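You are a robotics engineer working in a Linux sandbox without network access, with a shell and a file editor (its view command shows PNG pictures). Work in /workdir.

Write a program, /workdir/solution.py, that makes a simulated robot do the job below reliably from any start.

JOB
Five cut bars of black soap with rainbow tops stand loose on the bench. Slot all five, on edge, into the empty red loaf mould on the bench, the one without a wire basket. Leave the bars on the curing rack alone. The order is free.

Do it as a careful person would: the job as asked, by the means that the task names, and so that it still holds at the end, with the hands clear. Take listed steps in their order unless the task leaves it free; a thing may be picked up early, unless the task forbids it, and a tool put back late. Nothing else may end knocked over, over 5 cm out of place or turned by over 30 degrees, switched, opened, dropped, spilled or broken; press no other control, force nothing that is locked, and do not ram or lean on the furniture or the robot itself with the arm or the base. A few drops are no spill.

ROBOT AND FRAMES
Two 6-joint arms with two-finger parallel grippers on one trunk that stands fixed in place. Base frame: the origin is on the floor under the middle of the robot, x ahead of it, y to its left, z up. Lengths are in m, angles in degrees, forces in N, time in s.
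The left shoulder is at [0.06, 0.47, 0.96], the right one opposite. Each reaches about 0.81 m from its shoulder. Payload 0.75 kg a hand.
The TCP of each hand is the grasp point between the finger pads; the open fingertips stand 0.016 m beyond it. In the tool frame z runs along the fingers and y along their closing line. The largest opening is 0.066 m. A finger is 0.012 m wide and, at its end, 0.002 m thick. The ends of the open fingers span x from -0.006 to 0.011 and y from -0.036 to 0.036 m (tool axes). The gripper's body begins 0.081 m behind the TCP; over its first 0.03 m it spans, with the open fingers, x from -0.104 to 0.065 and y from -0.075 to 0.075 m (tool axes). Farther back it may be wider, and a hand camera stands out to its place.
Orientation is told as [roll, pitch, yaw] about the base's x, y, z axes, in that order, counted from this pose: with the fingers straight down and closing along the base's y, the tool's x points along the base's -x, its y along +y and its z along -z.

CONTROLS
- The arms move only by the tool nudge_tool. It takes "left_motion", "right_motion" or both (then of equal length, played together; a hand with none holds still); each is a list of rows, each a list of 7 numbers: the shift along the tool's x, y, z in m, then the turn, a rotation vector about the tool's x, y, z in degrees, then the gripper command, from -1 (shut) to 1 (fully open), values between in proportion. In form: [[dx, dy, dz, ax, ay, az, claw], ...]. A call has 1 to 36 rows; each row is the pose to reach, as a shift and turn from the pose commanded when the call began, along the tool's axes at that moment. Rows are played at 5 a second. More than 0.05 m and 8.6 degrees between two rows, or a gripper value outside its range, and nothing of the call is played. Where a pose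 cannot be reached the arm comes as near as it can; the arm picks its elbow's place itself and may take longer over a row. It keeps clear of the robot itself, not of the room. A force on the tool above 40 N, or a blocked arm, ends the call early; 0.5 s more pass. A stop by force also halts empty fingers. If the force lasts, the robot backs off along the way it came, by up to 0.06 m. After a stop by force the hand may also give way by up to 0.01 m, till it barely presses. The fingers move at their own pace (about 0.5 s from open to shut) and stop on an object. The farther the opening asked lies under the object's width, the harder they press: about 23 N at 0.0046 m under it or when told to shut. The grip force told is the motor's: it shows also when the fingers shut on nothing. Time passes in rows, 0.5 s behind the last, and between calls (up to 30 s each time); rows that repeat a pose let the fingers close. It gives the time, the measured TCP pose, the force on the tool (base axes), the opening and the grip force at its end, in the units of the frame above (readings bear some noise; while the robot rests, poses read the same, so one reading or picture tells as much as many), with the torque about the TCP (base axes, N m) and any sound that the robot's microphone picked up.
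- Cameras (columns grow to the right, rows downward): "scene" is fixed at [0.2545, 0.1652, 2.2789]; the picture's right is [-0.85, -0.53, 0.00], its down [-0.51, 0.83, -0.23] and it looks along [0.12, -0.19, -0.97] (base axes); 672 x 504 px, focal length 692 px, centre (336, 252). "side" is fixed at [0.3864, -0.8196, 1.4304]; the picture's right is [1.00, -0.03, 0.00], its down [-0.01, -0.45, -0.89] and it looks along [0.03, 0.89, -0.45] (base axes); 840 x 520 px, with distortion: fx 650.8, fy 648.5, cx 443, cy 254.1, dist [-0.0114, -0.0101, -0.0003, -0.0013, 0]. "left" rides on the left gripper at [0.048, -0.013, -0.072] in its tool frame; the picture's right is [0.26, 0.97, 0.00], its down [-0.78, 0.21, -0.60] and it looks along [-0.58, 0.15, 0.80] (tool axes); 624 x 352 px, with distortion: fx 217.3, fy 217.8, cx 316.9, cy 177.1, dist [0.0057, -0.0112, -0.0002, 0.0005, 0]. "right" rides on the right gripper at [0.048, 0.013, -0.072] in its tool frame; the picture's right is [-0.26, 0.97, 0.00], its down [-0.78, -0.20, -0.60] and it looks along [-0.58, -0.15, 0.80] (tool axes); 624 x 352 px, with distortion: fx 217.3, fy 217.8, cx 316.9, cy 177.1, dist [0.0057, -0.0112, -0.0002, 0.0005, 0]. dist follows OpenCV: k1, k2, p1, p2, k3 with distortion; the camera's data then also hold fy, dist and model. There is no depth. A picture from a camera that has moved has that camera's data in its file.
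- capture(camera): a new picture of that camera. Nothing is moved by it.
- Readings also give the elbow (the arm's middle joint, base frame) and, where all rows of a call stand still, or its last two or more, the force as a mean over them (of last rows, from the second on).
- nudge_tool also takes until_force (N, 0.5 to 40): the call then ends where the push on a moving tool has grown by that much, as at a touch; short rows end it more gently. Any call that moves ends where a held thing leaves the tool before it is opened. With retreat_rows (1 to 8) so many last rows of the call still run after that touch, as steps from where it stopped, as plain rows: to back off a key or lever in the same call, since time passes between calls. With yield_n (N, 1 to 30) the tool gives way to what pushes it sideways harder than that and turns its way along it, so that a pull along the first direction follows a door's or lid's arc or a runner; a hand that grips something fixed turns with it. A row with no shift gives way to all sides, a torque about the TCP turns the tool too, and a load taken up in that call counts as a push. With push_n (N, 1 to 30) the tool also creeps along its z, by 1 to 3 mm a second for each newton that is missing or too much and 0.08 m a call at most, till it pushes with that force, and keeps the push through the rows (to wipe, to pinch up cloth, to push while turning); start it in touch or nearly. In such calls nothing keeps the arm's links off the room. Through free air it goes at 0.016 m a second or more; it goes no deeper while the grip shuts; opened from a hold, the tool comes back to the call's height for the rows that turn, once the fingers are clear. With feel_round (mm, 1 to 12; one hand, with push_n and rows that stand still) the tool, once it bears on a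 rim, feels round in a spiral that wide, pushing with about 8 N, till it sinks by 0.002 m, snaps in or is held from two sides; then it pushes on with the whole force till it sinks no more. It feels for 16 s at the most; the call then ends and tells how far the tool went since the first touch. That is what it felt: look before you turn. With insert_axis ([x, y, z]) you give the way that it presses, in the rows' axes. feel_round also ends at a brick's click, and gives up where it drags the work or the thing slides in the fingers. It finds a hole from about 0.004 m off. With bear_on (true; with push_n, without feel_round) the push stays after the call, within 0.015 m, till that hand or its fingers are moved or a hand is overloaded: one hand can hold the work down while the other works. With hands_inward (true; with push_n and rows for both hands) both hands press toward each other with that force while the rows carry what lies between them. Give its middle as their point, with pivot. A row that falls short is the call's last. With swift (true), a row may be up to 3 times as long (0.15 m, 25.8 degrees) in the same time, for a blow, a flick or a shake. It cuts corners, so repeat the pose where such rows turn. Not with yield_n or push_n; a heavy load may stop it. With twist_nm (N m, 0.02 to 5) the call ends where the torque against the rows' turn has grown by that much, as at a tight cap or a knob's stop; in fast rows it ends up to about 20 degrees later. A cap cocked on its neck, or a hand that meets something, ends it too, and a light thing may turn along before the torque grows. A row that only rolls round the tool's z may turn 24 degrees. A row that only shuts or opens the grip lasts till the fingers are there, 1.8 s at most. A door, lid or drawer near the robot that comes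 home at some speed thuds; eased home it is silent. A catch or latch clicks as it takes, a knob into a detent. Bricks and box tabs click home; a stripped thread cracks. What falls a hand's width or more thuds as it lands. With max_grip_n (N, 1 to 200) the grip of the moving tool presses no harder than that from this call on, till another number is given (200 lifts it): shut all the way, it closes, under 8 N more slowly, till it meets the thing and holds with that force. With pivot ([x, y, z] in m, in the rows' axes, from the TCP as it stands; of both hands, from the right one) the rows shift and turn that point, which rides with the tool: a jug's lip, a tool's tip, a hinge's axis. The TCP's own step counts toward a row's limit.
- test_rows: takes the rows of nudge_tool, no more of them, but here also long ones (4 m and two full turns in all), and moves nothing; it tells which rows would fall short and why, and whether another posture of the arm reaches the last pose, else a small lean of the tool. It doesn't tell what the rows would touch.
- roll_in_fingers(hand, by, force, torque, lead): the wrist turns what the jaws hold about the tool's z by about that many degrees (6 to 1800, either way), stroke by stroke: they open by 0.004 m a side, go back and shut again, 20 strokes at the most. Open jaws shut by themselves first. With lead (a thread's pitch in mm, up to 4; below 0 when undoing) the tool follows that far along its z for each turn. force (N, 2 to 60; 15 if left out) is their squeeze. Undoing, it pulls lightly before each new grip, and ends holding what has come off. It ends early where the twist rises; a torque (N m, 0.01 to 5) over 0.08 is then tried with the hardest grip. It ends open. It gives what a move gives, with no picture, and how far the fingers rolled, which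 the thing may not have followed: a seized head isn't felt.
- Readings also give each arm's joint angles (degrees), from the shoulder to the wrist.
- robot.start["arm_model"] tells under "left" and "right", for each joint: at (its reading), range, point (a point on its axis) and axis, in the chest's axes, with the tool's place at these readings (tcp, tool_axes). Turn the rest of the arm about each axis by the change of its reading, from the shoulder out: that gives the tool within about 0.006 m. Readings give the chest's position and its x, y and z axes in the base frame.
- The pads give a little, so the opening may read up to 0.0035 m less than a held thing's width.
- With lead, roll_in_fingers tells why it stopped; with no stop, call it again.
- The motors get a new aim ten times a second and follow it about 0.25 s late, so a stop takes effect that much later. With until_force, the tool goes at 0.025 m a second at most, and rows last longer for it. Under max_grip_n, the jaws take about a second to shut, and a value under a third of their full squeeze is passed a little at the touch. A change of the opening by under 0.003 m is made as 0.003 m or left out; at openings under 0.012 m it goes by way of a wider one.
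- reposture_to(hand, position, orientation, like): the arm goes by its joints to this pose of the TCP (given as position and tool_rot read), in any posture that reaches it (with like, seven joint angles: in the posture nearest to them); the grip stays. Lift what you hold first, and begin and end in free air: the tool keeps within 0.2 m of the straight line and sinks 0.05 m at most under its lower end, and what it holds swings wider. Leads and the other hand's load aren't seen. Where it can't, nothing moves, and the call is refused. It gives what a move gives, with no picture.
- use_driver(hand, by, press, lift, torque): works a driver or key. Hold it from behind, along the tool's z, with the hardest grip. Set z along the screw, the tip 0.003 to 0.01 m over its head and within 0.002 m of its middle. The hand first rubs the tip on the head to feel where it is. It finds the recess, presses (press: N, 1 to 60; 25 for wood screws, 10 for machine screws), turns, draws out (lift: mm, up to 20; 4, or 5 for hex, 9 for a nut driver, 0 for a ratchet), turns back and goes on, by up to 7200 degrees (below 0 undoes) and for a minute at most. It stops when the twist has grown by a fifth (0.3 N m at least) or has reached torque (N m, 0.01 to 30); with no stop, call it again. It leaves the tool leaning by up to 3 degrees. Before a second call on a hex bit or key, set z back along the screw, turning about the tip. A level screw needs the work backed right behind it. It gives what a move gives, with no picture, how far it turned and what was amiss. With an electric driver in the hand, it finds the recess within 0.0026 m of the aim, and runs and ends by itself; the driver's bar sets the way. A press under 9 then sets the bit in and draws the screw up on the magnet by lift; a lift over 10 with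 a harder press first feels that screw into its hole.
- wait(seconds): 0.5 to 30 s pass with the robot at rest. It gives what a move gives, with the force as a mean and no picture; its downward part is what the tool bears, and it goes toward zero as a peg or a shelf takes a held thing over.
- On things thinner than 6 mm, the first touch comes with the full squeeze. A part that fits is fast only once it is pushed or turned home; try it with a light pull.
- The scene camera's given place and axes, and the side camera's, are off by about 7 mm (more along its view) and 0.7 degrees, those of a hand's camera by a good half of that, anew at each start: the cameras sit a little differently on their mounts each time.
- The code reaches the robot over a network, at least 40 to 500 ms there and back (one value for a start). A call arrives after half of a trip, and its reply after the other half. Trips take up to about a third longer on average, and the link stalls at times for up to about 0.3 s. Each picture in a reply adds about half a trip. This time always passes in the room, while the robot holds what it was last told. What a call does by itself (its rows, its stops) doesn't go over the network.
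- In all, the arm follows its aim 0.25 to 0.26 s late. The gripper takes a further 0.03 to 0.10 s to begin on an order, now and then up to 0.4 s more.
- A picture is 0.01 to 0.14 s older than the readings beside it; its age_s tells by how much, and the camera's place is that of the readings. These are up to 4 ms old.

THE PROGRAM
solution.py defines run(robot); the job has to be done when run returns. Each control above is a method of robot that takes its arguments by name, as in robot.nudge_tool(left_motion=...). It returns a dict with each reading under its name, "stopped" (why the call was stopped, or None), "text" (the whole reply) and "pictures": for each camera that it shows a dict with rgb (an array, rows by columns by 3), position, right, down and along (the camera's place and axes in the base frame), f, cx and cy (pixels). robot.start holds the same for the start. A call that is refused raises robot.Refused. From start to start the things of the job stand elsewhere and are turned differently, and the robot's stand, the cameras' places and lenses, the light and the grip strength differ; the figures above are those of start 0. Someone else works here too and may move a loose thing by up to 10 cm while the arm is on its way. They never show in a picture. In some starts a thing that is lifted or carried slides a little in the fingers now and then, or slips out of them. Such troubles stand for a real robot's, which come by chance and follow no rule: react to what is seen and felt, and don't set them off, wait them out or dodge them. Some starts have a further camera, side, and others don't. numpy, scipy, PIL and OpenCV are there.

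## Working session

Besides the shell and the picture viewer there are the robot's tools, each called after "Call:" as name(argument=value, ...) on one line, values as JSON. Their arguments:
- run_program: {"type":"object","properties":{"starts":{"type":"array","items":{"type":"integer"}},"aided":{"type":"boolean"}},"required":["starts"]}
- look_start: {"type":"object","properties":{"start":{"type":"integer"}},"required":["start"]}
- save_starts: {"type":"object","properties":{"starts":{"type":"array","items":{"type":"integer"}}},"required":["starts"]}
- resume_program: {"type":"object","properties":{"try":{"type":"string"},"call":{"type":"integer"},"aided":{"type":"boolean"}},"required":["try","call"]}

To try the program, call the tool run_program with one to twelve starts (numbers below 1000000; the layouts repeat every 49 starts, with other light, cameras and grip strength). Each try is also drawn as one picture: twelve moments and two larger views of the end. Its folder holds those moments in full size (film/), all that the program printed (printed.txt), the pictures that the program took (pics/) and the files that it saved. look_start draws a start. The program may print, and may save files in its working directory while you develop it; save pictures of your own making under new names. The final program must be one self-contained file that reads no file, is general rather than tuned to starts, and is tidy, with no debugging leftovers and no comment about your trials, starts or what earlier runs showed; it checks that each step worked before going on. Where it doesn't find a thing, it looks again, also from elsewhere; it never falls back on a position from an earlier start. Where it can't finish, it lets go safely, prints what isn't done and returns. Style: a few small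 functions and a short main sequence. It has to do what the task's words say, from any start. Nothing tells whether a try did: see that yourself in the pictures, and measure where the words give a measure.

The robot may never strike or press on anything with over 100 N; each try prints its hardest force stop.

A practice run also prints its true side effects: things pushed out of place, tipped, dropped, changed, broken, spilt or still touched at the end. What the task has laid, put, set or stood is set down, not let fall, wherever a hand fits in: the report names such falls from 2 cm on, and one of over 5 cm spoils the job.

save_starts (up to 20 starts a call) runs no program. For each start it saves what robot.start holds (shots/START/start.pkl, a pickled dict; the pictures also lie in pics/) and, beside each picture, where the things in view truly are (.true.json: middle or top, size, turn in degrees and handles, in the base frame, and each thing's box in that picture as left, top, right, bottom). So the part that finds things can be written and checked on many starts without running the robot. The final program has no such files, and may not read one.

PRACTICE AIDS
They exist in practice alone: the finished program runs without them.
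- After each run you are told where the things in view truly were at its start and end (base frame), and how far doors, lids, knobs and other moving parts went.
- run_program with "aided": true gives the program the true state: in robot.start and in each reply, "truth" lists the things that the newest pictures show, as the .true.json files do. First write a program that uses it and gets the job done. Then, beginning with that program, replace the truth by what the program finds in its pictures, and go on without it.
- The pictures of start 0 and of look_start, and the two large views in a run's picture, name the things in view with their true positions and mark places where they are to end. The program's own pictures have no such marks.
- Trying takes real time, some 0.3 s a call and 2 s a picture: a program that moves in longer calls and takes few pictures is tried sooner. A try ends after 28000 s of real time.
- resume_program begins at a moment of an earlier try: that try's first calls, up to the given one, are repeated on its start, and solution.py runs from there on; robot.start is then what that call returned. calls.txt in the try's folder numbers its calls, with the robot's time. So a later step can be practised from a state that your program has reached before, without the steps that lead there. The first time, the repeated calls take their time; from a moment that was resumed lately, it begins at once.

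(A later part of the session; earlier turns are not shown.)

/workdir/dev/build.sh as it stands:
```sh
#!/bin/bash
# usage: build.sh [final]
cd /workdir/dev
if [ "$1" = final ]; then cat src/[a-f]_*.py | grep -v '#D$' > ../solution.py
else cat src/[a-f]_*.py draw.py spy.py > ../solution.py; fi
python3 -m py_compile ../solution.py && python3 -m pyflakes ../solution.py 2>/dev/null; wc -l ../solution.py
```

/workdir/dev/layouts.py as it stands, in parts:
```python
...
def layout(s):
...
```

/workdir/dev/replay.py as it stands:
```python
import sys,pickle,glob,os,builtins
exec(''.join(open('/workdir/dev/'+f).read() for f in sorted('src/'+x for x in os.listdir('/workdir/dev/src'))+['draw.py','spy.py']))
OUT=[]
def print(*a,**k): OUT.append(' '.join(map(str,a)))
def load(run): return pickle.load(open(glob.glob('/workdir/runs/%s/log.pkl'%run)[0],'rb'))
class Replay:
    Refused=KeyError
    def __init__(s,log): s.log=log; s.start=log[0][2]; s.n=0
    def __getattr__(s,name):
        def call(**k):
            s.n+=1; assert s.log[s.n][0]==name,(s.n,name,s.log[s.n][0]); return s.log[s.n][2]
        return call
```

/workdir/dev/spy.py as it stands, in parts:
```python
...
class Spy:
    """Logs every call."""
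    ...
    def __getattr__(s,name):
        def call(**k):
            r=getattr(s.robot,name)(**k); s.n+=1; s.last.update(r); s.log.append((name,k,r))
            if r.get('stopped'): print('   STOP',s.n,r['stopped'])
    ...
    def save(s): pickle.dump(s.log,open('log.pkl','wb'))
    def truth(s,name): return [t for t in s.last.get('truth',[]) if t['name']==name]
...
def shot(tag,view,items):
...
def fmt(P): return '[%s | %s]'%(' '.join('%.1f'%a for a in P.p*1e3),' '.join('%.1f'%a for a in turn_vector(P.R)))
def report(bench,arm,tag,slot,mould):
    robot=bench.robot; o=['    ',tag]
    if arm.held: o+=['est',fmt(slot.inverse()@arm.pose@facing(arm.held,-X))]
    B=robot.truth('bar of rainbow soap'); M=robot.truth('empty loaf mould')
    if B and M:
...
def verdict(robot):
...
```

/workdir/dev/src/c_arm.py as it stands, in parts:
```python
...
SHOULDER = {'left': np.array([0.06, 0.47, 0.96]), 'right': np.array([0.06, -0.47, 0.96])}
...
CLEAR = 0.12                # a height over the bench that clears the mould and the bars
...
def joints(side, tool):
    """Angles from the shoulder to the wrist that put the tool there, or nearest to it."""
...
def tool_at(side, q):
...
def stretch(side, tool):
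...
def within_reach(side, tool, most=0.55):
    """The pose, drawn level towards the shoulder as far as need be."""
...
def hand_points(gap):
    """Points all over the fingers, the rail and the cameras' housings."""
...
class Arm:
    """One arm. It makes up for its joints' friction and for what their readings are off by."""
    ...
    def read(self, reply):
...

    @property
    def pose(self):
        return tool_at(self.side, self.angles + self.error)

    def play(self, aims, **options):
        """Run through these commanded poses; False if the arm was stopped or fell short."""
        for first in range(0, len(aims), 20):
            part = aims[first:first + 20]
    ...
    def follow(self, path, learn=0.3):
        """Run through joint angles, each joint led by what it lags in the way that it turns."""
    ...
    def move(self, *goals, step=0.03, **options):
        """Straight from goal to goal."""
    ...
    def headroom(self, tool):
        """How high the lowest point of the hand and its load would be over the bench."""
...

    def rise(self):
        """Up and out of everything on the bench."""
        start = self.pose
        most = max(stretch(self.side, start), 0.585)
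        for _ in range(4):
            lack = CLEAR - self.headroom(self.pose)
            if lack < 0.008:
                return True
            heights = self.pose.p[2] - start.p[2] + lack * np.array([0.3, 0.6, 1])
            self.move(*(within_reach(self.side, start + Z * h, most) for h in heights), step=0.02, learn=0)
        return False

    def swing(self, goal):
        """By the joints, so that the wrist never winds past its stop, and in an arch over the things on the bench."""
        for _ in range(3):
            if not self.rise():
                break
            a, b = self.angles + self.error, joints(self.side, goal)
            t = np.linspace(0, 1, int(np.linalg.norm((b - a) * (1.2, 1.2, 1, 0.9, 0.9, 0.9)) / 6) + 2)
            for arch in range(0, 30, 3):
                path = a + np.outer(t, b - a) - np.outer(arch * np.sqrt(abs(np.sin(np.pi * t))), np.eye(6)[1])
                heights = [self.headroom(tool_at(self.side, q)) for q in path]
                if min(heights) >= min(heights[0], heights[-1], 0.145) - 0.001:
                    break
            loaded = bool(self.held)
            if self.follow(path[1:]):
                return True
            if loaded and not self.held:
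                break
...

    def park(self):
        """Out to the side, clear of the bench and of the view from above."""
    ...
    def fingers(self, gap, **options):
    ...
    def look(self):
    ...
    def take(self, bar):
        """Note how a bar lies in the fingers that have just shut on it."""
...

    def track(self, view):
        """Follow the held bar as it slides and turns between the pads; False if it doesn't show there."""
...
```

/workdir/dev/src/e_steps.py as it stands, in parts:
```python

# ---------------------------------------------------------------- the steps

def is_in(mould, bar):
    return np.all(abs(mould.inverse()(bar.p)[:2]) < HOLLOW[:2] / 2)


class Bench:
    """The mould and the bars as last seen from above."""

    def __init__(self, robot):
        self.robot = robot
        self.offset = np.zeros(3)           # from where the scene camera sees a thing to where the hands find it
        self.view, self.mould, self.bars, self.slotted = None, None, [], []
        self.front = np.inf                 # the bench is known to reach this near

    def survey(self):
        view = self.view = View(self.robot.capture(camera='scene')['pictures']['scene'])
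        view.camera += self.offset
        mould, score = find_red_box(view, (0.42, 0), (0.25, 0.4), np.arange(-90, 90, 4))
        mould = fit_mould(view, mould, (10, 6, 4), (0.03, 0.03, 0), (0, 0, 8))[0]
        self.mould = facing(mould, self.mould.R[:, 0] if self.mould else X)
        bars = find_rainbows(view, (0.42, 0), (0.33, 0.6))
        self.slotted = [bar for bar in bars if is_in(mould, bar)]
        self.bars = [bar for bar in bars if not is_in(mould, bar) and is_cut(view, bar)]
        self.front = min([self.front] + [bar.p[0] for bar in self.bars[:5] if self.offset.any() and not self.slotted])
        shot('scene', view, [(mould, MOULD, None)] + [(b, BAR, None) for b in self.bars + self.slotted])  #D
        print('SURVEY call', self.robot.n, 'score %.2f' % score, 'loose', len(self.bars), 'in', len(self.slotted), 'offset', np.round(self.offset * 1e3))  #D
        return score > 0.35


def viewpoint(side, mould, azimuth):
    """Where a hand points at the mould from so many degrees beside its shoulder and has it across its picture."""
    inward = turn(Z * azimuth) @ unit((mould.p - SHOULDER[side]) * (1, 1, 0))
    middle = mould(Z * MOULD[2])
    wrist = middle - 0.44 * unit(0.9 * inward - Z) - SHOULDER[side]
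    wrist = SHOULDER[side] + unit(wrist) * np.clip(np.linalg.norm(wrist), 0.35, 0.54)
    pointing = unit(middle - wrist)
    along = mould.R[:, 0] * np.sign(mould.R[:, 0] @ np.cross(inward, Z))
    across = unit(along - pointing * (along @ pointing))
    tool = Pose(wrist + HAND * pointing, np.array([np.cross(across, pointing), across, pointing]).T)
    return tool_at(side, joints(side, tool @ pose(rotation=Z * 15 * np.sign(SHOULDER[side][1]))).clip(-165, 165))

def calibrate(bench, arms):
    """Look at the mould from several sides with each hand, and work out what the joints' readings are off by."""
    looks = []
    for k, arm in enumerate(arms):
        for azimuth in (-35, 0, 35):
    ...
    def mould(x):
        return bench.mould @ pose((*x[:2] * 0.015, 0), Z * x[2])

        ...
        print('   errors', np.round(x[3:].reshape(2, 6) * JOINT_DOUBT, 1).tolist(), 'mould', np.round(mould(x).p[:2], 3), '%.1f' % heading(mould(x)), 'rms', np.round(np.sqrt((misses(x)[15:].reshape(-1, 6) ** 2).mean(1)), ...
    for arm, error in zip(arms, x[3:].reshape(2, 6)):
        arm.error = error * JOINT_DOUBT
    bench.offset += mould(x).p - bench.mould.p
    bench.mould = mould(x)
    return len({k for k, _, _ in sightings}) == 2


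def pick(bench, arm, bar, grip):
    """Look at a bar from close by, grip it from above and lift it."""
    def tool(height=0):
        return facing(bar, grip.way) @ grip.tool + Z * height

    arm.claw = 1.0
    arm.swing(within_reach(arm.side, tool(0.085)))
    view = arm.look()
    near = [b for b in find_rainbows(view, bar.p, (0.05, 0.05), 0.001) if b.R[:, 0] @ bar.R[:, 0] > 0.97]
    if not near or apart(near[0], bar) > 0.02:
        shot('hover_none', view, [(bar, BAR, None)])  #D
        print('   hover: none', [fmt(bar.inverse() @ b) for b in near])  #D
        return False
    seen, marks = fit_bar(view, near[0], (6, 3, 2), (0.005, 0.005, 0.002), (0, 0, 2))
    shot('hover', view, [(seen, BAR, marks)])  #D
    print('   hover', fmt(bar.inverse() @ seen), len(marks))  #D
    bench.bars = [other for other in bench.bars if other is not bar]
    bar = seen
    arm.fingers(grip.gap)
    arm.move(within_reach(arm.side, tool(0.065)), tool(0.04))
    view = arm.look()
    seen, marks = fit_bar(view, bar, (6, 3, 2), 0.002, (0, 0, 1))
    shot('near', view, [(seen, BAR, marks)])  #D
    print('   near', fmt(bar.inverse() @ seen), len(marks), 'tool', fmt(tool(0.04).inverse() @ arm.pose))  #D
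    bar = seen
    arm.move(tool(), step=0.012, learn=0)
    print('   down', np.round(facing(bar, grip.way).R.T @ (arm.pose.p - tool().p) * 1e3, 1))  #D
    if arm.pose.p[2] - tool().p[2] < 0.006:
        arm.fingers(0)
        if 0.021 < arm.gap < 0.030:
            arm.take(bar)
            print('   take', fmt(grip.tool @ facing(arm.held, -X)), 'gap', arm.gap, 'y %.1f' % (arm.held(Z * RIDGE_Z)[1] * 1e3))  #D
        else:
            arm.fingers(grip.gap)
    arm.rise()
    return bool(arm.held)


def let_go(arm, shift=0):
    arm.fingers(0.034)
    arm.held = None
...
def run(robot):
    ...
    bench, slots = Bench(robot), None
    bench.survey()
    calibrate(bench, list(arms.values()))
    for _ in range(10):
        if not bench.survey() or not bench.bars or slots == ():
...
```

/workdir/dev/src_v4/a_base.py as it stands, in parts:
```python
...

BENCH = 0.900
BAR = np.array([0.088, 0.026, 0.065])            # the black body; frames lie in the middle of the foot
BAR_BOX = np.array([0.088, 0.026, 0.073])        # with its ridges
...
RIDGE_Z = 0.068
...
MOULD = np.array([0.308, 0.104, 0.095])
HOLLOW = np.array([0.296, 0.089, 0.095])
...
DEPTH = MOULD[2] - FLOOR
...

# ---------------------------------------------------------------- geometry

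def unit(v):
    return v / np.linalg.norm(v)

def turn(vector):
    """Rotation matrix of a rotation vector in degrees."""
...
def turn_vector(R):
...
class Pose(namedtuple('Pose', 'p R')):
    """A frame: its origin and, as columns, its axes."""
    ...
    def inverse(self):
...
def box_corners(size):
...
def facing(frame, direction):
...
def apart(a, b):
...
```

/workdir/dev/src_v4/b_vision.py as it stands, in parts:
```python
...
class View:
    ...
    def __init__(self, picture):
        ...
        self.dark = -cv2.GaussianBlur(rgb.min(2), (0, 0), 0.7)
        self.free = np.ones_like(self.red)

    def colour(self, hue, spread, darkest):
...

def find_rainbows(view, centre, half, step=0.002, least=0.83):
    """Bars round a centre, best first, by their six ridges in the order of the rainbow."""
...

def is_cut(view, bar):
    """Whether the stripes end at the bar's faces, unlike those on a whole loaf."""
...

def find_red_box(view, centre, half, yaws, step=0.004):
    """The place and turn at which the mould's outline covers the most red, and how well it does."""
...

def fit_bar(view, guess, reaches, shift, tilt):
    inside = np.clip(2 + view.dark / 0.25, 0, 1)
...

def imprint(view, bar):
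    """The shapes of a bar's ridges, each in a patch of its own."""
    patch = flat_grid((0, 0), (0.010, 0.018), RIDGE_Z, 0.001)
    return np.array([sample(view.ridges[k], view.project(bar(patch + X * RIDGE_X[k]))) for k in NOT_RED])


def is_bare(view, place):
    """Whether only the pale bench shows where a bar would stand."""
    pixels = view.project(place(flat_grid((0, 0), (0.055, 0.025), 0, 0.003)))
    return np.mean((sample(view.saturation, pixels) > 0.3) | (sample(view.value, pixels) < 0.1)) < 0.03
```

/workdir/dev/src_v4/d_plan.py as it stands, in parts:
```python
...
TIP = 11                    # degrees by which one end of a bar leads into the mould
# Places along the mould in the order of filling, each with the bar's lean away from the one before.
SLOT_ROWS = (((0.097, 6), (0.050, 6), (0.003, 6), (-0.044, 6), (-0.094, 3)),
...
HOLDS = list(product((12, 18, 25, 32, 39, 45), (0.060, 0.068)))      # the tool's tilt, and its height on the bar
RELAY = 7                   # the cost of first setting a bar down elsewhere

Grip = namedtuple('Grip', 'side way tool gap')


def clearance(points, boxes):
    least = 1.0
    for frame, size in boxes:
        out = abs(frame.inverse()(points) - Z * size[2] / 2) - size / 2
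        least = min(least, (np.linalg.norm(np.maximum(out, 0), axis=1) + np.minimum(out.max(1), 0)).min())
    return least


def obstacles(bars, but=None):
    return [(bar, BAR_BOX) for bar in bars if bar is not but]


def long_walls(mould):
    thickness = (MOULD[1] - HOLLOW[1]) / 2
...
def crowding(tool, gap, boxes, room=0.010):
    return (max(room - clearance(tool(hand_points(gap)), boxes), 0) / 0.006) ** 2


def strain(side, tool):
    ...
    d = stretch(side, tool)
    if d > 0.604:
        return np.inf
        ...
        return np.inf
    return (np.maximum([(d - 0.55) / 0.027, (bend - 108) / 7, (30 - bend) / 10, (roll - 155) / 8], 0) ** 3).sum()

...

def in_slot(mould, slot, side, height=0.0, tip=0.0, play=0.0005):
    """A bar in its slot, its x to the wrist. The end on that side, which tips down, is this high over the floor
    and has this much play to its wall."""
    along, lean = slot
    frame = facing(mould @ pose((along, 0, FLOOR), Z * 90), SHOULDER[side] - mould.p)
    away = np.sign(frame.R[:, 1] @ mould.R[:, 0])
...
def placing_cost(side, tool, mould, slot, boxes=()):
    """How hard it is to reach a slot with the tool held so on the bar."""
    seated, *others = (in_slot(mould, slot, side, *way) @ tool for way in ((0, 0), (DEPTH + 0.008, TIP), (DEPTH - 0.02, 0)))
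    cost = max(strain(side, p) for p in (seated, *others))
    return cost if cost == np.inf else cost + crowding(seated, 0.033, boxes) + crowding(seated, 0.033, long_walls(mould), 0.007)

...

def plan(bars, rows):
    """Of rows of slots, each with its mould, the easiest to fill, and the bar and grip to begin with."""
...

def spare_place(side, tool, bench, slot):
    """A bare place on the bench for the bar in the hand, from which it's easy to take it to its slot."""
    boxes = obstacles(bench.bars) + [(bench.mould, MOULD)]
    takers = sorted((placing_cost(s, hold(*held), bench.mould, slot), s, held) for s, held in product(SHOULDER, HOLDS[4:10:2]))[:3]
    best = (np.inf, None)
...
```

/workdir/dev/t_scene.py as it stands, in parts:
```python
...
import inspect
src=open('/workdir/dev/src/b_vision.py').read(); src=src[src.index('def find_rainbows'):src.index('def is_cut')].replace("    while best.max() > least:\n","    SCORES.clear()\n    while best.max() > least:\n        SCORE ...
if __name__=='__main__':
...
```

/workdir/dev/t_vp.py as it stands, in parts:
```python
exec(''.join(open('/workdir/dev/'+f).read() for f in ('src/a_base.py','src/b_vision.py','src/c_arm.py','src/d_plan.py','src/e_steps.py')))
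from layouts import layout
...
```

```bash
cd /workdir/dev; python3 - <<'EOF'
p='src/a_base.py'; s=open(p).read()
s=s.replace('''

# ---------------------------------------------------------------- geometry
''','''

class Setback(Exception):
    """A step hasn't worked."""


def expect(condition, otherwise):
    if not condition:
        raise Setback(otherwise)


# ---------------------------------------------------------------- geometry
''')
open(p,'w').write(s)

p='src/b_vision.py'; s=open(p).read()
s=s.replace('''        self.free = np.ones_like(self.red)
''','''        self.tints = np.log(np.array([r, g, b]) + 0.04)
        self.tints -= self.tints.mean(0)
        self.free = np.ones_like(self.red)
''')
a=s.index('def is_cut('); b=s.index('def find_red_box(')
s=s[:a]+s[b:]
s=s.replace("step=0.002, least=0.83)","step=0.002, least=0.86)")
a=s.index('def imprint('); b=s.index('def is_bare(')
s=s[:a]+'''def imprint(view, bar):
    """How the colour changes along a bar's top, whatever the light."""
    pixels = view.project(bar(flat_grid((0, 0), (0.046, 0.01), RIDGE_Z, 0.001)))
    colour = np.dstack([sample(tint, pixels) for tint in view.tints])
    change = np.diff(cv2.GaussianBlur(colour, (0, 0), 1.5, sigmaY=1), axis=0)
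    change /= np.sqrt(cv2.GaussianBlur((change ** 2).sum(-1), (0, 0), 4) + 0.001)[..., None]
    return change.ravel() / (np.linalg.norm(change) + 1e-6)


'''+s[b:]
open(p,'w').write(s)

p='src/c_arm.py'; s=open(p).read()
s=s.replace('''    def play(self, aims''','''    @property
    def grip(self):
        """The tool in the frame of the held bar, whose x points to the wrist."""
        expect(self.held, 'the bar has slipped out')
        return facing(self.held, -X).inverse()

    def play(self, aims''')
a=s.index('    def rise(self):'); b=s.index('    def park(self):')
s=s[:a]+'''    def rise(self):
        """Up and out of everything on the bench."""
        start = self.pose
        most = max(stretch(self.side, start), 0.585)
        for _ in range(4):
            lack = CLEAR - self.headroom(self.pose)
            if lack < 0.008:
                return
            heights = self.pose.p[2] - start.p[2] + lack * np.array([0.3, 0.6, 1])
            self.move(*(within_reach(self.side, start + Z * h, most) for h in heights), step=0.02, learn=0)
        raise Setback('the hand does not come up')

    def swing(self, goal):
        """By the joints, so that the wrist never winds past its stop, and in an arch over the things on the bench."""
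        for _ in range(3):
            self.rise()
            a, b = self.angles + self.error, joints(self.side, goal)
            t = np.linspace(0, 1, int(np.linalg.norm((b - a) * (1.2, 1.2, 1, 0.9, 0.9, 0.9)) / 6) + 2)
            for arch in range(0, 30, 3):
                path = a + np.outer(t, b - a) - np.outer(arch * np.sqrt(abs(np.sin(np.pi * t))), np.eye(6)[1])
                heights = [self.headroom(tool_at(self.side, q)) for q in path]
                if min(heights) >= min(heights[0], heights[-1], 0.145) - 0.001:
                    break
            if self.follow(path[1:]):
                return
        raise Setback('the arm is held up')

'''+s[b:]
a=s.index('    def track(self, view):')
s=s[:a]+'''    def track(self):
        """Look, and follow the held bar as it slides and turns between the pads."""
        expect(self.held, 'the bar has slipped out')
        view, tool = self.look(), self.pose

        def slid(x):
            return pose((x[0] / 1000, 0, x[1] / 1000), Y * x[2]) @ self.held

        def mismatch(x):
            return 1 - imprint(view, tool @ slid(x)) @ self.imprint

        start = min(product(range(-14, 15, 2), range(-8, 17, 4), range(-42, 43, 6)), key=mismatch)
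        best = minimize(mismatch, start, method='Nelder-Mead',
                        options=dict(initial_simplex=start + 2 * np.eye(4, 3), xatol=0.05, fatol=1e-4))
        print('      track', np.round(best.x, 1), round(best.fun, 2), 'gap', self.gap)  #D
        if best.fun >= 0.5: shot('untracked', view, [])  #D
        expect(best.fun < 0.5, 'the bar does not show in the fingers')
        self.held = slid(best.x)
        view.hide((tool @ self.held)(box_corners(BAR_BOX + Y * 0.002)))
        return view
'''
open(p,'w').write(s)

p='src/d_plan.py'; s=open(p).read()
a=s.index('# Places along the mould'); b=s.index('HOLDS =')
s=s[:a]+'''# Ways to fill the mould: a cost, each bar's lean away from the one before, their spacing, and the farthest place of entry.
ROWS = ((1.5, 6, 0.047, 0.1), (2.5, 10, 0.041, 0.1), (3.5, 14, 0.036, 0.025), (5, 14, 0.036, -0.011), (6.5, 14, 0.036, -0.047))
'''+s[b:]
s=s.replace('''Grip = namedtuple('Grip', 'side way tool gap')
''','''Grip = namedtuple('Grip', 'side way tool gap')
Slot = namedtuple('Slot', 'entry seat lean')
Row = namedtuple('Row', 'cost mould slots')


def rows(mould):
    """All ways to fill the mould, from either end. Where a place is too far, the bar goes in nearer and slides along the
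    floor, pushing those before it."""
    found = []
    for half, (cost, lean, spacing, farthest) in product((0, 180), ROWS):
        slots = [Slot(min(p, farthest), min(p, farthest + spacing), lean) for p in spacing * np.arange(3, -1, -1) - 0.047]
        turned = mould @ pose(rotation=Z * half)
        found.append(Row(cost + (turned.R[0, 0] < -0.5), turned, slots + [Slot(-0.096, -0.096, 3)]))
    return found
''')
s=s.replace('''    return (max(room - clearance(tool(hand_points(gap)), boxes), 0) / 0.006) ** 2
''','''    left = clearance(tool(hand_points(gap)), boxes)
    return (max(room - left, 0) / 0.006) ** 2 + (max(0.002 - left, 0) / 0.002) ** 2
''')
s=s.replace("if d > 0.604:","if d > 0.6:").replace("(d - 0.55) / 0.027","(d - 0.53) / 0.028")
s=s.replace("def in_slot(mould, slot, side, height","def in_slot(mould, along, lean, side, height").replace("    along, lean = slot\n","")
s=s.replace('''    seated, *others = (in_slot(mould, slot, side, *way) @ tool for way in ((0, 0), (DEPTH + 0.008, TIP), (DEPTH - 0.02, 0)))
    cost = max(strain(side, p) for p in (seated, *others))
''','''    seated = in_slot(mould, slot.seat, slot.lean, side) @ tool
    entering = [in_slot(mould, slot.entry, slot.lean, side, *way) @ tool for way in ((DEPTH + 0.008, TIP), (DEPTH - 0.02, 0))]
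    cost = max(strain(side, p) for p in (seated, *entering))
''')
a=s.index('def plan('); b=s.index('def spare_place(')
s=s[:a]+'''def plan(bench, choices):
    """Of these rows of slots the easiest to fill, the bar and grip to begin with, and whether it goes straight in."""
    bars, ways = bench.bars, list(product(SHOULDER, HOLDS))
    now = [[best_grip(side, *held, bar, bench.solids(but=bar)) for side, held in ways] for bar in bars]
    later = np.array([[best_grip(side, *held, bar, [(bench.mould, MOULD)])[0] for side, held in ways] for bar in bars])
    grip_costs = np.array([[cost for cost, _ in grips] for grips in now]) + [bench.mishaps[side] for side, _ in ways]
    plans = []
    for row in choices:
        first = grip_costs + [[placing_cost(side, hold(*held), row.mould, row.slots[0], bench.solids(but=bar)[1:])
                               for side, held in ways] for bar in bars]
        rest = [later + [placing_cost(side, hold(*held), row.mould, slot) for side, held in ways] for slot in row.slots[1:]]
        direct = np.array([first] + rest).min(2)
        relayed = RELAY + np.minimum(grip_costs.min(1), 1000) + direct.min(1, keepdims=True).clip(0, 30)
        costs = np.minimum(direct, relayed)
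        slot_order, bar_order = linear_sum_assignment(costs[:len(bars)])
        k = bar_order[0]
        straight = direct[0, k] < relayed[0, k]
        grip = now[k][(first if straight else grip_costs)[k].argmin()][1]
        plans.append((row.cost + costs[slot_order, bar_order].sum(), row, bars[k], grip, straight))
    return min(plans, key=lambda p: p[0])[1:]


'''+s[b:]
s=s.replace('''def obstacles(bars, but=None):
    return [(bar, BAR_BOX) for bar in bars if bar is not but]


''','')
s=s.replace("    boxes = obstacles(bench.bars) + [(bench.mould, MOULD)]\n","    boxes = bench.solids()\n")
open(p,'w').write(s)

p='src/e_steps.py'; s=open(p).read()
head='''

# ---------------------------------------------------------------- the steps

def is_in(mould, bar):
    return np.all(abs(mould.inverse()(bar.p)[:2]) < HOLLOW[:2] / 2)


class Bench:
    """The mould and the bars as last seen, and the slots that are still to be filled."""

    def __init__(self, robot, arms):
        self.robot, self.arms = robot, arms
        self.offset = np.zeros(3)           # from where the scene camera sees a thing to where the hands find it
        self.view, self.mould, self.slots = None, None, None
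        self.bars, self.slotted, self.fallen = [], [], []
        self.front = np.inf                 # the bench is known to reach this near
        self.mishaps = dict.fromkeys(SHOULDER, 0)

    def solids(self, but=None):
        return [(self.mould, MOULD)] + [(bar, BAR_BOX) for bar in self.bars + self.fallen if bar is not but]

    def views(self):
        """The bench from the scene camera, and then from each empty hand."""
        self.view = View(self.robot.capture(camera='scene')['pictures']['scene'])
        self.view.camera += self.offset
        yield self.view
        for arm, y in product(self.arms.values(), (0.1, 0.35)):
            if not arm.held:
                arm.claw = 1.0
                arm.swing(within_reach(arm.side, pose((0.42, np.copysign(y, SHOULDER[arm.side][1]), BENCH + 0.3), Y * 144)
                                       @ pose(rotation=Z * 180)))
                view = arm.look()
                arm.park()
                yield view

    def survey(self):
        mould, standing, wanted = None, [], COUNT - sum(bool(arm.held) for arm in self.arms.values())
        for view in self.views():
            mould = mould or find_mould(view)
            standing += [bar for bar in find_rainbows(view, *WORKPLACE) if all(apart(bar, b) > 0.02 for b in standing)]
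            shot('scene', view, [(mould, MOULD, None)] * bool(mould) + [(b, BAR, None) for b in standing])  #D
            if mould and len(standing) >= wanted:
                break
        expect(mould, 'the mould is not to be seen')
        self.mould = facing(mould, self.mould.R[:, 0] if self.mould else X)
        self.slotted = [bar for bar in standing[:wanted] if is_in(mould, bar)]
        self.bars = [bar for bar in standing[:wanted] if not is_in(mould, bar)]
        print('SURVEY call', self.robot.n, 'loose', len(self.bars), 'in', len(self.slotted), 'flat', len(self.fallen), 'at', np.sort([round(self.mould.inverse()(b.p)[0] * 1e3) for b in self.slotted]))  #D


'''
a=s.index('def viewpoint('); b=s.index('def pick(')
mid=s[a:b].replace("def calibrate(bench, arms):","def calibrate(bench):").replace("    looks = []\n","    arms, looks = list(bench.arms.values()), []\n").replace('''    for arm, error in zip(arms, x[3:]''','''    bench.survey()
    expect(len({k for k, _, _ in sightings}) == 2 and apart(bench.mould, before) < 0.005, 'the hands did not see the mould well')
    for arm, error in zip(arms, x[3:]''').replace('''    bench.offset += mould(x).p - bench.mould.p
    bench.mould = mould(x)
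    return len({k for k, _, _ in sightings}) == 2
''','''    bench.offset += mould(x).p - before.p
    bench.front = min([bench.mould.p[0]] + [bar.p[0] for bar in bench.bars]) + bench.offset[0]
''').replace("arms, looks = list(bench.arms.values()), []","arms, before, looks = list(bench.arms.values()), bench.mould, []").replace("return bench.mould @ pose((*x[:2]","return before @ pose((*x[:2]")
tail='''def pick(bench, arm, bar, grip):
    """Look at a bar from close by, grip it from above and lift it."""
    def tool(height=0):
        return facing(seen, grip.way) @ grip.tool + Z * height

    seen, arm.claw = bar, 1.0
    arm.swing(within_reach(arm.side, tool(0.085)))
    view = arm.look()
    around = find_rainbows(view, bar.p, (0.14, 0.14), least=0.83)
    same = [b for b in around if apart(b, bar) < 0.02 and b.R[:, 0] @ bar.R[:, 0] > 0.97]
    new = [(b, BAR_BOX) for b in around if all(apart(b, known) > 0.025 for known in bench.bars + bench.slotted)]
    shot('hover', view, [(b, BAR, None) for b in around])  #D
    expect(same and clearance(tool()(hand_points(grip.gap)), new) > 0.005, 'a bar is not where it was')
    seen, marks = fit_bar(view, same[0], (6, 3, 2), (0.005, 0.005, 0.002), (0, 0, 2))
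    print('   hover', fmt(bar.inverse() @ seen), len(marks))  #D
    arm.fingers(grip.gap)
    arm.move(within_reach(arm.side, tool(0.065), 0.59), tool(0.04))
    view = arm.look()
    hovered, (seen, marks) = seen, fit_bar(view, seen, (6, 3, 2), 0.002, (0, 0, 1))
    shot('near', view, [(seen, BAR, marks)])  #D
    print('   near', fmt(hovered.inverse() @ seen), len(marks), 'tool', fmt(tool(0.04).inverse() @ arm.pose))  #D
    expect(len(ridge_marks(view, seen)) >= 4 and apart(seen, hovered) < 0.008, 'the bar is not under the hand')
    arm.move(tool(), step=0.012, learn=0)
    print('   down', np.round(facing(bar, grip.way).R.T @ (arm.pose.p - tool().p) * 1e3, 1))  #D
    expect(arm.pose.p[2] - tool().p[2] < 0.006, 'the fingers do not get down round the bar')
    arm.fingers(0)
    if not 0.021 < arm.gap < 0.030:
        arm.fingers(grip.gap)
        raise Setback('the fingers did not shut on the bar')
    arm.take(seen)
    bench.bars = [other for other in bench.bars if other is not bar]
    print('   take', fmt(grip.tool @ facing(arm.held, -X)), 'gap', arm.gap, 'y %.1f' % (arm.held(Z * RIDGE_Z)[1] * 1e3))  #D
    arm.rise()


def let_go(arm, shift=0):
    arm.fingers(0.034)
    arm.held = None
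    arm.move(arm.pose + shift + Z * 0.03, step=0.015, learn=0)


def sight(arm, mould, reaches, shift, least_ends):
    """The mould as the hand sees it past the bar that it holds."""
    view = arm.track()
    seen, marks = fit_mould(view, mould, reaches, (shift, shift, 0.003), (0.5, 0.5, 1.5))
    sides, ends = (np.sum(abs(marks[:, k]) == MOULD[k] / 2) for k in (1, 0))
    tag = 'high' if least_ends else 'low'  #D
    shot(tag, view, [(seen, MOULD, marks), (arm.pose @ arm.held, BAR, None)])  #D
    print('  ', tag, fmt(mould.inverse() @ seen), '%d/%d' % (sides, ends))  #D
    expect(sides >= 20 and ends >= least_ends, 'the mould is not where it was')
    return upright(seen, MOULD[2])


def insert(arm, mould, slot):
    """Dip one end of the held bar into the mould, lay it against its wall, swing the other end in and lower the bar."""
    def tool(height, tip=0, play=0.0005, along=slot.entry, lean=slot.lean):
        return in_slot(mould, along, lean, arm.side, height, tip, play) @ arm.grip

    def sunk_to(height):
        arm.track()
        bar = in_slot(mould, slot.seat, slot.lean, arm.side).inverse() @ arm.pose @ arm.grip.inverse()
        report(arm, 'sunk', in_slot(mould, slot.seat, slot.lean, arm.side), mould)  #D
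        return bar.p[2] < height and abs(turn_vector(bar.R)[1]) < 7

    back, rim = in_slot(mould, 0, 0, arm.side).R[:, 0], mould(Z * MOULD[2])
    arm.swing(within_reach(arm.side, drawn_back(tool(0.145, along=slot.entry * 0.3, lean=3), back, rim)))
    mould = sight(arm, mould, (16, 10, 6, 3, 2), 0.01, 12)
    expect(placing_cost(arm.side, arm.grip, mould, slot) < 30, 'the slot is out of reach with this grip')
    arm.move(within_reach(arm.side, drawn_back(tool(DEPTH + 0.016, TIP, 0.006), back, rim - back * MOULD[1] / 2), 0.59), step=0.02)
    mould = sight(arm, mould, (9, 5, 3, 2), 0.004, 0)
    arm.move(tool(DEPTH + 0.012, TIP, 0.006), tool(DEPTH + 0.006, TIP, 0.006), step=0.008)
    report(arm, 'pre ', in_slot(mould, slot.entry, slot.lean, arm.side), mould)  #D
    arm.move(tool(DEPTH - 0.0065, TIP, 0.005), tool(DEPTH - 0.0065, TIP, -0.003), tool(DEPTH - 0.007, TIP * 0.2, -0.004),
             tool(DEPTH - 0.014, 0, -0.004), tool(DEPTH - 0.036), step=0.003, learn=0)
    expect(sunk_to(DEPTH - 0.017), 'the bar has caught on the rim')
    for press in (0.004, 0.018):
        if slot.seat > slot.entry:
            arm.move(tool(0.003), tool(0.003, along=slot.seat + 0.005), step=0.006, learn=0)
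        arm.move(tool(-press, along=slot.seat), step=0.008, learn=0)
        if sunk_to(0.008):
            let_go(arm, mould.R[:, 0] * 0.0004 * slot.lean)
            print('   left')  #D
            return
    raise Setback('the bar does not go down to the floor')


def set_aside(bench, arm, slot):
    """Stand the held bar on a bare part of the bench."""
    with suppress(Setback):
        arm.track()
    tool = arm.grip
    tilt = np.degrees(np.arctan2(-tool.R[0, 2], -tool.R[2, 2]))
    tool = Pose(tool.p, turn(Y * min(52 - tilt, 0)) @ tool.R)
    place = spare_place(arm.side, tool, bench, slot)
    print('   ASIDE', fmt(place))  #D
    arm.swing(within_reach(arm.side, place @ tool + Z * 0.125))
    arm.move(place @ tool + Z * 0.025, step=0.02)
    arm.move(place @ tool + Z * -0.006, step=0.005, learn=0)
    expect(arm.pose.p[2] - (place @ tool).p[2] < 0.012, 'the bar does not get down to the bench')
    let_go(arm)


def attempt(step, *arguments):
    """Whether a step has worked; if not, say why."""
    try:
        step(*arguments)
    except Setback as why:
        print('Setback:', why)
        return False
    return True


def slot_next(bench):
    """Take the next bar to its slot; where that is too hard, to a better place on the bench."""
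    row, bar, grip, straight = plan(bench, [Row(0, bench.mould, bench.slots)] if bench.slots else rows(bench.mould))
    expect(grip, 'no hand reaches the bar')
    arm, bench.mould = bench.arms[grip.side], row.mould
    print(' PLAN', grip.side, 'bar', np.round(bar.p[:2], 3), 'grip', fmt(grip.tool @ pose(rotation=Y * 180)), 'gap %.3f' % grip.gap, 'slot', np.round(row.slots[0], 3), 'direct' if straight else 'RELAY')  #D
    pick(bench, arm, bar, grip)
    for _ in range(3 if straight else 0):
        if attempt(insert, arm, bench.mould, row.slots[0]):
            bench.slots = row.slots[1:]
            return
        if not arm.held:
            return
        arm.park()
        bench.survey()
    bench.mishaps[arm.side] += 2 * straight
    set_aside(bench, arm, row.slots[0])


def clear_and_look(bench):
    for arm in bench.arms.values():
        if arm.held:
            set_aside(bench, arm, (bench.slots or rows(bench.mould)[0].slots)[0])
        arm.park()
    bench.survey()


def run(robot):
    robot = Spy(robot)  #D
    bench = Bench(robot, {side: Arm(robot, side) for side in SHOULDER})
    calibrated = False
    for _ in range(16):
        if not attempt(clear_and_look, bench):
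            continue
        if not calibrated:
            calibrated = attempt(calibrate, bench)
        elif bench.bars and bench.slots != []:
            attempt(slot_next, bench)
        else:
            break
    robot.save()  #D
    print('bars in the mould:', len(bench.slotted))
    verdict(robot)  #D
'''
open(p,'w').write(head+mid+tail)

p='src/b_vision.py'; s=open(p).read()
s=s.replace('''def fit_bar(''','''def find_mould(view):
    mould, score = find_red_box(view, WORKPLACE[0], (0.25, 0.4), np.arange(-90, 90, 4))
    return fit_mould(view, mould, (10, 6, 4), (0.03, 0.03, 0), (0, 0, 8))[0] if score > 0.35 else None


def fit_bar(''')
open(p,'w').write(s)
p='src/a_base.py'; s=open(p).read()
s=s.replace("BENCH = 0.900\n","COUNT = 5\nBENCH = 0.900\nWORKPLACE = (0.42, 0), (0.33, 0.6)               # its middle and half its size\n")
open(p,'w').write(s)

p='spy.py'; s=open(p).read()
s=s.replace("def report(bench,arm,tag,slot,mould):\n    robot=bench.robot;","def report(arm,tag,slot,mould):\n    robot=arm.robot;")
s=s.replace("if name=='capture': pass","")
s=s.replace("s.last.update(r);","s.last.update(r); s.mould=([t for t in r.get('truth',[]) if t['name']=='empty loaf mould'] or [s.mould])[0];").replace("s.n=0\n","s.n=0; s.mould=([t for t in robot.start.get('truth',[]) if t['name']=='empty loaf mould'] or [None])[0]\n",1)
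s=s.replace("M=robot.truth('empty loaf mould')","M=[robot.mould] if robot.mould else []")
open(p,'w').write(s)
EOF
cat > sm.py <<'EOF'
import sys,glob,re
for d in sorted(glob.glob('/workdir/runs/%s_*'%sys.argv[1]),key=lambda d:int(d.split('start')[1])):
    try: L=open(d+'/dbg.txt').read().split('\n')
    except FileNotFoundError: print(d,'no dbg'); continue
    o=[d.split('/')[-1]]
    for l in L:
        w=l.split()
        if not w: continue
        if w[0]=='PLAN': o.append('|'+w[1][0]+('' if 'direct' in l else 'RELAY'))
        elif w[0]=='SURVEY':
            t='(%s)'%'/'.join(re.findall(r'(?:loose|in|flat) (\d)',l)).replace('/0)',')')
            if o[-1]!=t: o.append(t)
        elif w[0]=='STOP': o.append('STOP%s:%s'%(w[1],'slip' if 'left the tool' in l else ' '.join(w[6:10])))
        elif w[0]=='Setback:': o.append('<'+' '.join(w[1:])+'>')
        elif w[0] in('ASIDE','RAISE','TURN'): o.append(w[0])
        elif w[0]=='left': o.append('ok')
        elif w[0]=='VERDICT': o.append('\n    '+l)
    print(*o)
EOF
./build.sh; cat > t_plan.py <<'EOF'
exec(open('/workdir/dev/replay.py').read())
from layouts import layout
import time
is_bare=lambda *a:True
def one(s):
    m,b,_=layout(s); t0=time.time(); B=Bench(None,{})
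    B.mould=pose((*m['centre'][:2],BENCH),Z*m['yaw']); B.bars=[pose((*t['centre'][:2],BENCH),Z*t['yaw']) for t in b]; B.front=min(t["centre"][0] for t in b); o=[]
    for _ in range(9):
        if not B.bars: break
        row,bar,g,direct=plan(B,[Row(0,B.mould,B.slots)] if B.slots else rows(B.mould)); B.mould=row.mould
        if not B.slots and direct: o.append('%d/%d%s'%(row.slots[0].lean,row.slots[0].entry*1e3,'R' if row.mould.R[0,0]<-.5 else ''))
        T=facing(bar,g.way)@g.tool; cl=clearance(T(hand_points(g.gap)),B.solids(but=bar))
        tilt=np.degrees(np.arcsin(g.tool.R[2,0]/np.hypot(g.tool.R[2,0],g.tool.R[2,2]))); lean=np.degrees(np.arcsin(g.tool.R[2,1])); H=hold(tilt,g.tool.p[2])
        B.bars=[x for x in B.bars if x is not bar]; st=strain(g.side,T+Z*.025)
        t='%s%.0f%s%s%s%s'%(g.side[0],tilt,'h' if g.tool.p[2]>0.065 else '','/%.0f'%lean if abs(lean)>1 else '',' c%d'%(cl*1e3) if cl<0.005 else '',' s%.0f'%st if st>1 else '')
        if direct:
            c=placing_cost(g.side,H,B.mould,row.slots[0],B.solids()[1:]); o.append(t+(' p%.0f'%c if c>1.5 else '')); B.slots=row.slots[1:]
        else:
            p=spare_place(g.side,H,B,row.slots[0]); B.bars.append(p); o.append('RELAY '+t)
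    return ' '.join(['%2d'%s,'|'.join(o)])
from multiprocessing import Pool
for l in Pool(2).map(one,[int(a) for a in sys.argv[1:]] or range(49)): builtins.print(l)
EOF
time python3 t_plan.py
```

```text
1013 ../solution.py
 0 14/-47|r25|r25|r25|l39h p5|l45
 1 14/25|r25|r25|r25|l32 p2|l39
 2 6/94|r39|r32|r25|l25|l25
 3 6/94|r32|r32|r32|l25|l25
 4 14/25|l25|l25|r32|r32|r32
 5 14/-47|l25|l25|r32|r32|r39
 6 14/25|l25|l25|r32|r25|r32
 7 10/76|l25|l25|r45h p3|l25h/-16 s2|l45/-8
 8 14/-47|l25|l25|r32|r32|r39
 9 14/-11|r25|r25|r25|l32|l39
10 14/25|r39h p4|r39h p4|r39h p5|l25|l25
11 6/94|l39|l32|r32|r25|r25
12 14/25|l25|l25|r39h|r32|r39
13 6/94|l39|l32|r25|r25|r25
14 14/25|l25|l25|l25/-8 c3 s2|r32 p2|r39
15 14/25|r25|r25|r25|l32|l32
16 6/94|l32|l25|r39|r32|r25
17 14/-11|r32/8|r32|r32|l32|l32
18 14/25|r32h/8|l32|l25|r25|r25
19 14/-47|l25|l25|r32|r32|r39/8
20 6/94|r32|r25|r25|l25|l18
21 10/76|r32|r25|r25/-8|l32|l45/16 c0
22 6/94|r39/8|r32|r25|l25|l25
23 14/25|l25|l25|l32|RELAY r25|l25/8|RELAY r39|l39
24 6/94|r39/8|r32|l25|r25|l25
25 14/-11|r32|r32|r32|l39h|l39
26 14/25|r25|r25|r25|l39h|l39 c3
27 14/25|r32|r32|l25|l25|r25
28 10/76|l25|l32|r32|r25|r25
29 6/94|l45h|l32|l25|r39 p2|r39
30 10/76|r39|r32|r25|l25|l25
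31 14/25|l25|l25|r25|r25|r25/-16 s2
32 6/94|l25|l39|r39|r25|r25
33 10/76|r32|r25|r18|l32|l32
34 14/25|l25|l32/8|l39h/16 s4|r45h p21|r45/8 s2 p10
35 14/25|r32|r32/8|r25|l32|l39/-8
36 6/94|l45/8 c1 s2 p2|l39|l25|l25|r45 p3
37 6/94|l32|l25|r39|r39|r25
38 14/-47|r25|l39h p3|r25|r25|l45
39 10/76|l32|l25|r32|r32|r25
40 14/25|l25|l25|r32|r25|r25
41 14/25|r32|r25/-8 c4|r25|l32/-16 s2 p2|l39
42 14/25|r32|r32|r25|l25|l25
43 14/25|l25|l25|l32h/16 c1 s11|r45h p19|r45 p8
44 14/-47|l32|r32|r32|r32|l32/-16 s2
45 14/25|r25|r32h|r25|l25|l32
46 14/25|r25|r25|r25|r39h/8 s1|RELAY l25|r32
47 10/76|l32|l25|r39|r32|r32
48 10/76|l39/8|l25|l25|l39|l45/-16 c1 s10
real	1m10.502s
user	2m7.892s
sys	0m0.181s
```

```bash
cd /workdir/dev; python3 - <<'EOF'
p='src/d_plan.py'; s=open(p).read()
s=s.replace('''        rest = [later + [placing_cost(side, hold(*held), row.mould, slot) for side, held in ways] for slot in row.slots[1:]]
        direct = np.array([first] + rest).min(2)
        relayed = RELAY + np.minimum(grip_costs.min(1), 1000) + direct.min(1, keepdims=True).clip(0, 30)
''','''        placing = np.array([[placing_cost(side, hold(*held), row.mould, slot) for side, held in ways] for slot in row.slots])
        direct = np.array([first, *(later + placing[1:, None])]).min(2)
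        relayed = RELAY + np.minimum(grip_costs.min(1) + placing.min(1, keepdims=True), 1000)
''').replace("RELAY = 7 ","RELAY = 6 ")
open(p,'w').write(s)
EOF
python3 t_plan.py 0 10 23 34 43 46 48 7; ./build.sh
```

```text
 0 14/-47|r25|r25|r25|RELAY l25|RELAY l25|RELAY l25|RELAY l25|RELAY l25|RELAY l25
10 14/25|r39h p4|r39h p4|l25|l25|RELAY r25|l39
23 RELAY r25|RELAY r32|RELAY r25|RELAY r25|RELAY r25|RELAY r25|RELAY r25|RELAY r25|RELAY r25
34 RELAY r25|RELAY r45/8 s2|RELAY r25|RELAY r25|RELAY r25|RELAY r25|RELAY r25|RELAY r25|RELAY r25
43 RELAY r25|RELAY r25|RELAY r25/-8|10/76|l45h s3|l32|l25|l32|l45
46 14/25|r25|RELAY l25|r25|r25|r25|r45/8
48 RELAY r39|10/76|l39/8|l25|l25|l25|l39
 7 RELAY r25|6/94|l39|l25|l25|RELAY r32|l25|l45/-8
1013 ../solution.py
```

Call:
run_program(starts=[38,44,0,9], aided=true)

```text
start 38: the program ran to its end; ended at 1990 s after 776 calls; force stops 18, the hardest at 40 N; side effects: none; picture: runs/034_start38/film.png
truly, at the start (base frame, m): bar of rainbow soap middle [0.351, 0.137, 0.936], turned -108.0 degrees; spare mould top [0.491, -0.028, 0.906], turned 15.0 degrees; bar of rainbow soap middle [0.395, -0.166, 0.936], turned 175.0 degrees; bar of rainbow soap middle [0.487, 0.238, 0.936], turned 89.0 degrees; bar of rainbow soap middle [0.325, -0.311, 0.936], turned 158.0 degrees; bar of rainbow soap middle [0.524, -0.222, 0.936], turned -7.0 degrees; empty loaf mould middle [0.491, -0.028, 0.947], turned 15.0 degrees; pink spatula spoon middle [0.612, 0.208, 0.904], turned -47.0 degrees
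truly, at the end (base frame, m): bar of rainbow soap middle [0.328, 0.096, 0.936], turned -140.0 degrees; bar of rainbow soap middle [0.473, -0.009, 0.942], turned -79.0 degrees; bar of rainbow soap middle [0.327, 0.247, 0.936], turned 20.0 degrees; bar of rainbow soap middle [0.527, 0.001, 0.919], turned -79.0 degrees; bar of rainbow soap middle [0.321, -0.302, 0.936], turned -1.0 degrees; empty loaf mould middle [0.487, -0.006, 0.947], turned 11.0 degrees; pink spatula spoon middle [0.612, 0.208, 0.904], turned -47.0 degrees; wire basket middle [0.764, -0.048, 0.957], turned -79.0 degrees; rainbow soap loaf middle [0.765, -0.051, 0.952]; loaf mould middle [0.765, -0.05, 0.953], turned -79.0 degrees; batch card middle [0.355, 0.945, 0.9], turned 0.0 degrees; kitchen scale tare button middle [0.624, 0.32, 0.919], slid to -0.0 (shut 0.0, open 0.002); rubber stamp middle [0.49, 0.945, 0.939], turned -90.0 degrees; key of the stick blender middle [0.595, 0.66, 1.208], slid to -0.0 (shut 0.0, open 0.003); kitchen scale middle [0.71, 0.375, 0.909], turned -90.0 degrees
truly, parts that move: kitchen scale tare button slides from 0 (shut) to 2 (open) mm: -0 at the start, -0 to -0 on the way, -0 at the end; key of the stick blender slides from 0 (shut) to 3 (open) mm: -0 at the start, -0 to -0 on the way, -0 at the end; top right drawer unit drawer slides from 0 (shut) to 475 (open) mm: 0 at the start, 0 to 0 on the way, 0 at the end; trigger of the thermometer slides from 0 (shut) to 5 (open) mm: -0 at the start, -0 to -0 on the way, -0 at the end; dial turns from 0 (shut) to 355 (open) degrees: 0 at the start, 0 to 0 on the way, 0 at the end; microwave door turns from 0 (shut) to 100 (open) degrees: 0 at the start, 0 to 0 on the way, 0 at the end; hot plate stir dial turns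 from 0 (shut) to 180 (open) degrees: 0 at the start, 0 to 0 on the way, 0 at the end; top left drawer unit drawer slides from 0 (shut) to 475 (open) mm: 0 at the start, 0 to 0 on the way, 0 at the end
bars in the mould: 1

start 44: the program ran to its end; ended at 1295 s after 485 calls; force stops 0; side effects: none; picture: runs/034_start44/film.png
truly, at the start (base frame, m): bar of rainbow soap middle [0.417, 0.264, 0.936], turned 29.0 degrees; spare mould top [0.485, 0.0, 0.906], turned 0.0 degrees; bar of rainbow soap middle [0.372, -0.279, 0.936], turned -114.0 degrees; bar of rainbow soap middle [0.458, 0.096, 0.936], turned 21.0 degrees; bar of rainbow soap middle [0.499, -0.273, 0.936], turned 85.0 degrees; bar of rainbow soap middle [0.566, -0.196, 0.936], turned 54.0 degrees; empty loaf mould middle [0.485, 0.0, 0.947], turned 0.0 degrees
truly, at the end (base frame, m): bar of rainbow soap middle [0.439, -0.001, 0.942], turned 90.0 degrees; bar of rainbow soap middle [0.526, 0.0, 0.942], turned -90.0 degrees; bar of rainbow soap middle [0.388, 0.0, 0.942], turned 89.0 degrees; bar of rainbow soap middle [0.5, 0.0, 0.942], turned 90.0 degrees; bar of rainbow soap middle [0.474, -0.001, 0.942], turned 90.0 degrees; lid middle [0.4, -1.005, 1.106], turned -110.0 degrees; washing-up liquid middle [0.4, -1.005, 1.006], turned -110.0 degrees; soap trimming middle [0.473, -0.824, 0.906], turned -18.0 degrees; soap trimming middle [0.502, -0.781, 0.904], turned -65.0 degrees; soap trimming middle [0.468, -0.913, 0.905], turned 76.0 degrees; soap trimming middle [0.501, -0.867, 0.904], turned 29.0 degrees
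truly, parts that move: kitchen scale tare button slides from 0 (shut) to 2 (open) mm: -0 at the start, -0 to -0 on the way, -0 at the end; dial turns from 0 (shut) to 355 (open) degrees: 0 at the start, 0 to 0 on the way, 0 at the end; top left drawer unit drawer slides from 0 (shut) to 475 (open) mm: 0 at the start, 0 to 0 on the way, 0 at the end; key of the stick blender slides from 0 (shut) to 3 (open) mm: -0 at the start, -0 to -0 on the way, -0 at the end; microwave door turns from 0 (shut) to 100 (open) degrees: 0 at the start, 0 to 0 on the way, 0 at the end
bars in the mould: 5

start 0: the program ran to its end; ended at 1372 s after 473 calls; force stops 0; side effects: none; picture: runs/034_start0/film.png
truly, at the start (base frame, m): bar of rainbow soap middle [0.428, 0.269, 0.936], turned 47.0 degrees; spare mould top [0.499, -0.043, 0.906], turned -177.0 degrees; bar of rainbow soap middle [0.425, -0.18, 0.936], turned -57.0 degrees; bar of rainbow soap middle [0.432, 0.138, 0.936], turned 50.0 degrees; bar of rainbow soap middle [0.441, -0.327, 0.936], turned -154.0 degrees; bar of rainbow soap middle [0.578, -0.286, 0.936], turned 17.0 degrees; empty loaf mould middle [0.499, -0.043, 0.947], turned -177.0 degrees
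truly, at the end (base frame, m): bar of rainbow soap middle [0.455, -0.044, 0.942], turned -87.0 degrees; spare mould top [0.498, -0.042, 0.906], turned -178.0 degrees; bar of rainbow soap middle [0.543, -0.041, 0.942], turned -88.0 degrees; bar of rainbow soap middle [0.491, -0.043, 0.942], turned 92.0 degrees; bar of rainbow soap middle [0.517, -0.042, 0.942], turned 92.0 degrees; bar of rainbow soap middle [0.505, -0.131, 0.944], turned 156.0 degrees; batch card middle [0.455, 0.945, 0.9], turned 0.0 degrees; soap trimming middle [0.523, -0.874, 0.906], turned -18.0 degrees
truly, parts that move: kitchen scale tare button slides from 0 (shut) to 2 (open) mm: -0 at the start, -0 to -0 on the way, -0 at the end; key of the stick blender slides from 0 (shut) to 3 (open) mm: -0 at the start, -0 to -0 on the way, -0 at the end; top left drawer unit drawer slides from 0 (shut) to 475 (open) mm: 0 at the start, 0 to 0 on the way, 0 at the end; dial turns from 0 (shut) to 355 (open) degrees: 0 at the start, 0 to 0 on the way, 0 at the end; top right drawer unit drawer slides from 0 (shut) to 475 (open) mm: 0 at the start, 0 to 0 on the way, 0 at the end; trigger of the thermometer slides from 0 (shut) to 5 (open) mm: -0 at the start, -0 to -0 on the way, -0 at the end
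bars in the mould: 4

start 9: the program ran to its end; ended at 826 s after 369 calls; force stops 0; side effects: none; picture: runs/034_start9/film.png
truly, at the start (base frame, m): bar of rainbow soap middle [0.246, 0.128, 0.936], turned -91.0 degrees; spare mould top [0.442, -0.027, 0.906], turned -171.0 degrees; bar of rainbow soap middle [0.241, -0.288, 0.936], turned 112.0 degrees; bar of rainbow soap middle [0.364, 0.297, 0.936], turned -143.0 degrees; bar of rainbow soap middle [0.35, -0.149, 0.936], turned 171.0 degrees; bar of rainbow soap middle [0.356, -0.286, 0.936], turned -163.0 degrees; empty loaf mould middle [0.442, -0.027, 0.947], turned -171.0 degrees; pink spatula spoon middle [0.562, 0.258, 0.904], turned -47.0 degrees; cup of green batter middle [0.67, -0.325, 0.95], turned -80.0 degrees
truly, at the end (base frame, m): bar of rainbow soap middle [0.496, -0.021, 0.942], turned -80.0 degrees; bar of rainbow soap middle [0.435, -0.031, 0.942], turned -80.0 degrees; bar of rainbow soap middle [0.471, -0.025, 0.942], turned 100.0 degrees; bar of rainbow soap middle [0.351, -0.046, 0.942], turned -80.0 degrees; bar of rainbow soap middle [0.398, -0.038, 0.942], turned 100.0 degrees; batch card middle [0.305, 0.995, 0.9], turned 0.0 degrees; key of the stick blender middle [0.545, 0.71, 1.208], slid to -0.0 (shut 0.0, open 0.003); rubber stamp middle [0.44, 0.995, 0.939], turned -90.0 degrees; stick blender middle [0.57, 0.71, 1.07], turned -90.0 degrees
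truly, parts that move: kitchen scale tare button slides from 0 (shut) to 2 (open) mm: -0 at the start, -0 to -0 on the way, -0 at the end; key of the stick blender slides from 0 (shut) to 3 (open) mm: -0 at the start, -0 to -0 on the way, -0 at the end; trigger of the thermometer slides from 0 (shut) to 5 (open) mm: -0 at the start, -0 to -0 on the way, -0 at the end; dial turns from 0 (shut) to 355 (open) degrees: 0 at the start, 0 to 0 on the way, 0 at the end; microwave door turns from 0 (shut) to 100 (open) degrees: 0 at the start, 0 to 0 on the way, 0 at the end; top right drawer unit drawer slides from 0 (shut) to 475 (open) mm: 0 at the start, 0 to 0 on the way, 0 at the end; hot plate stir dial turns from 0 (shut) to 180 (open) degrees: 0 at the start, 0 to 0 on the way, 0 at the end
bars in the mould: 5
```

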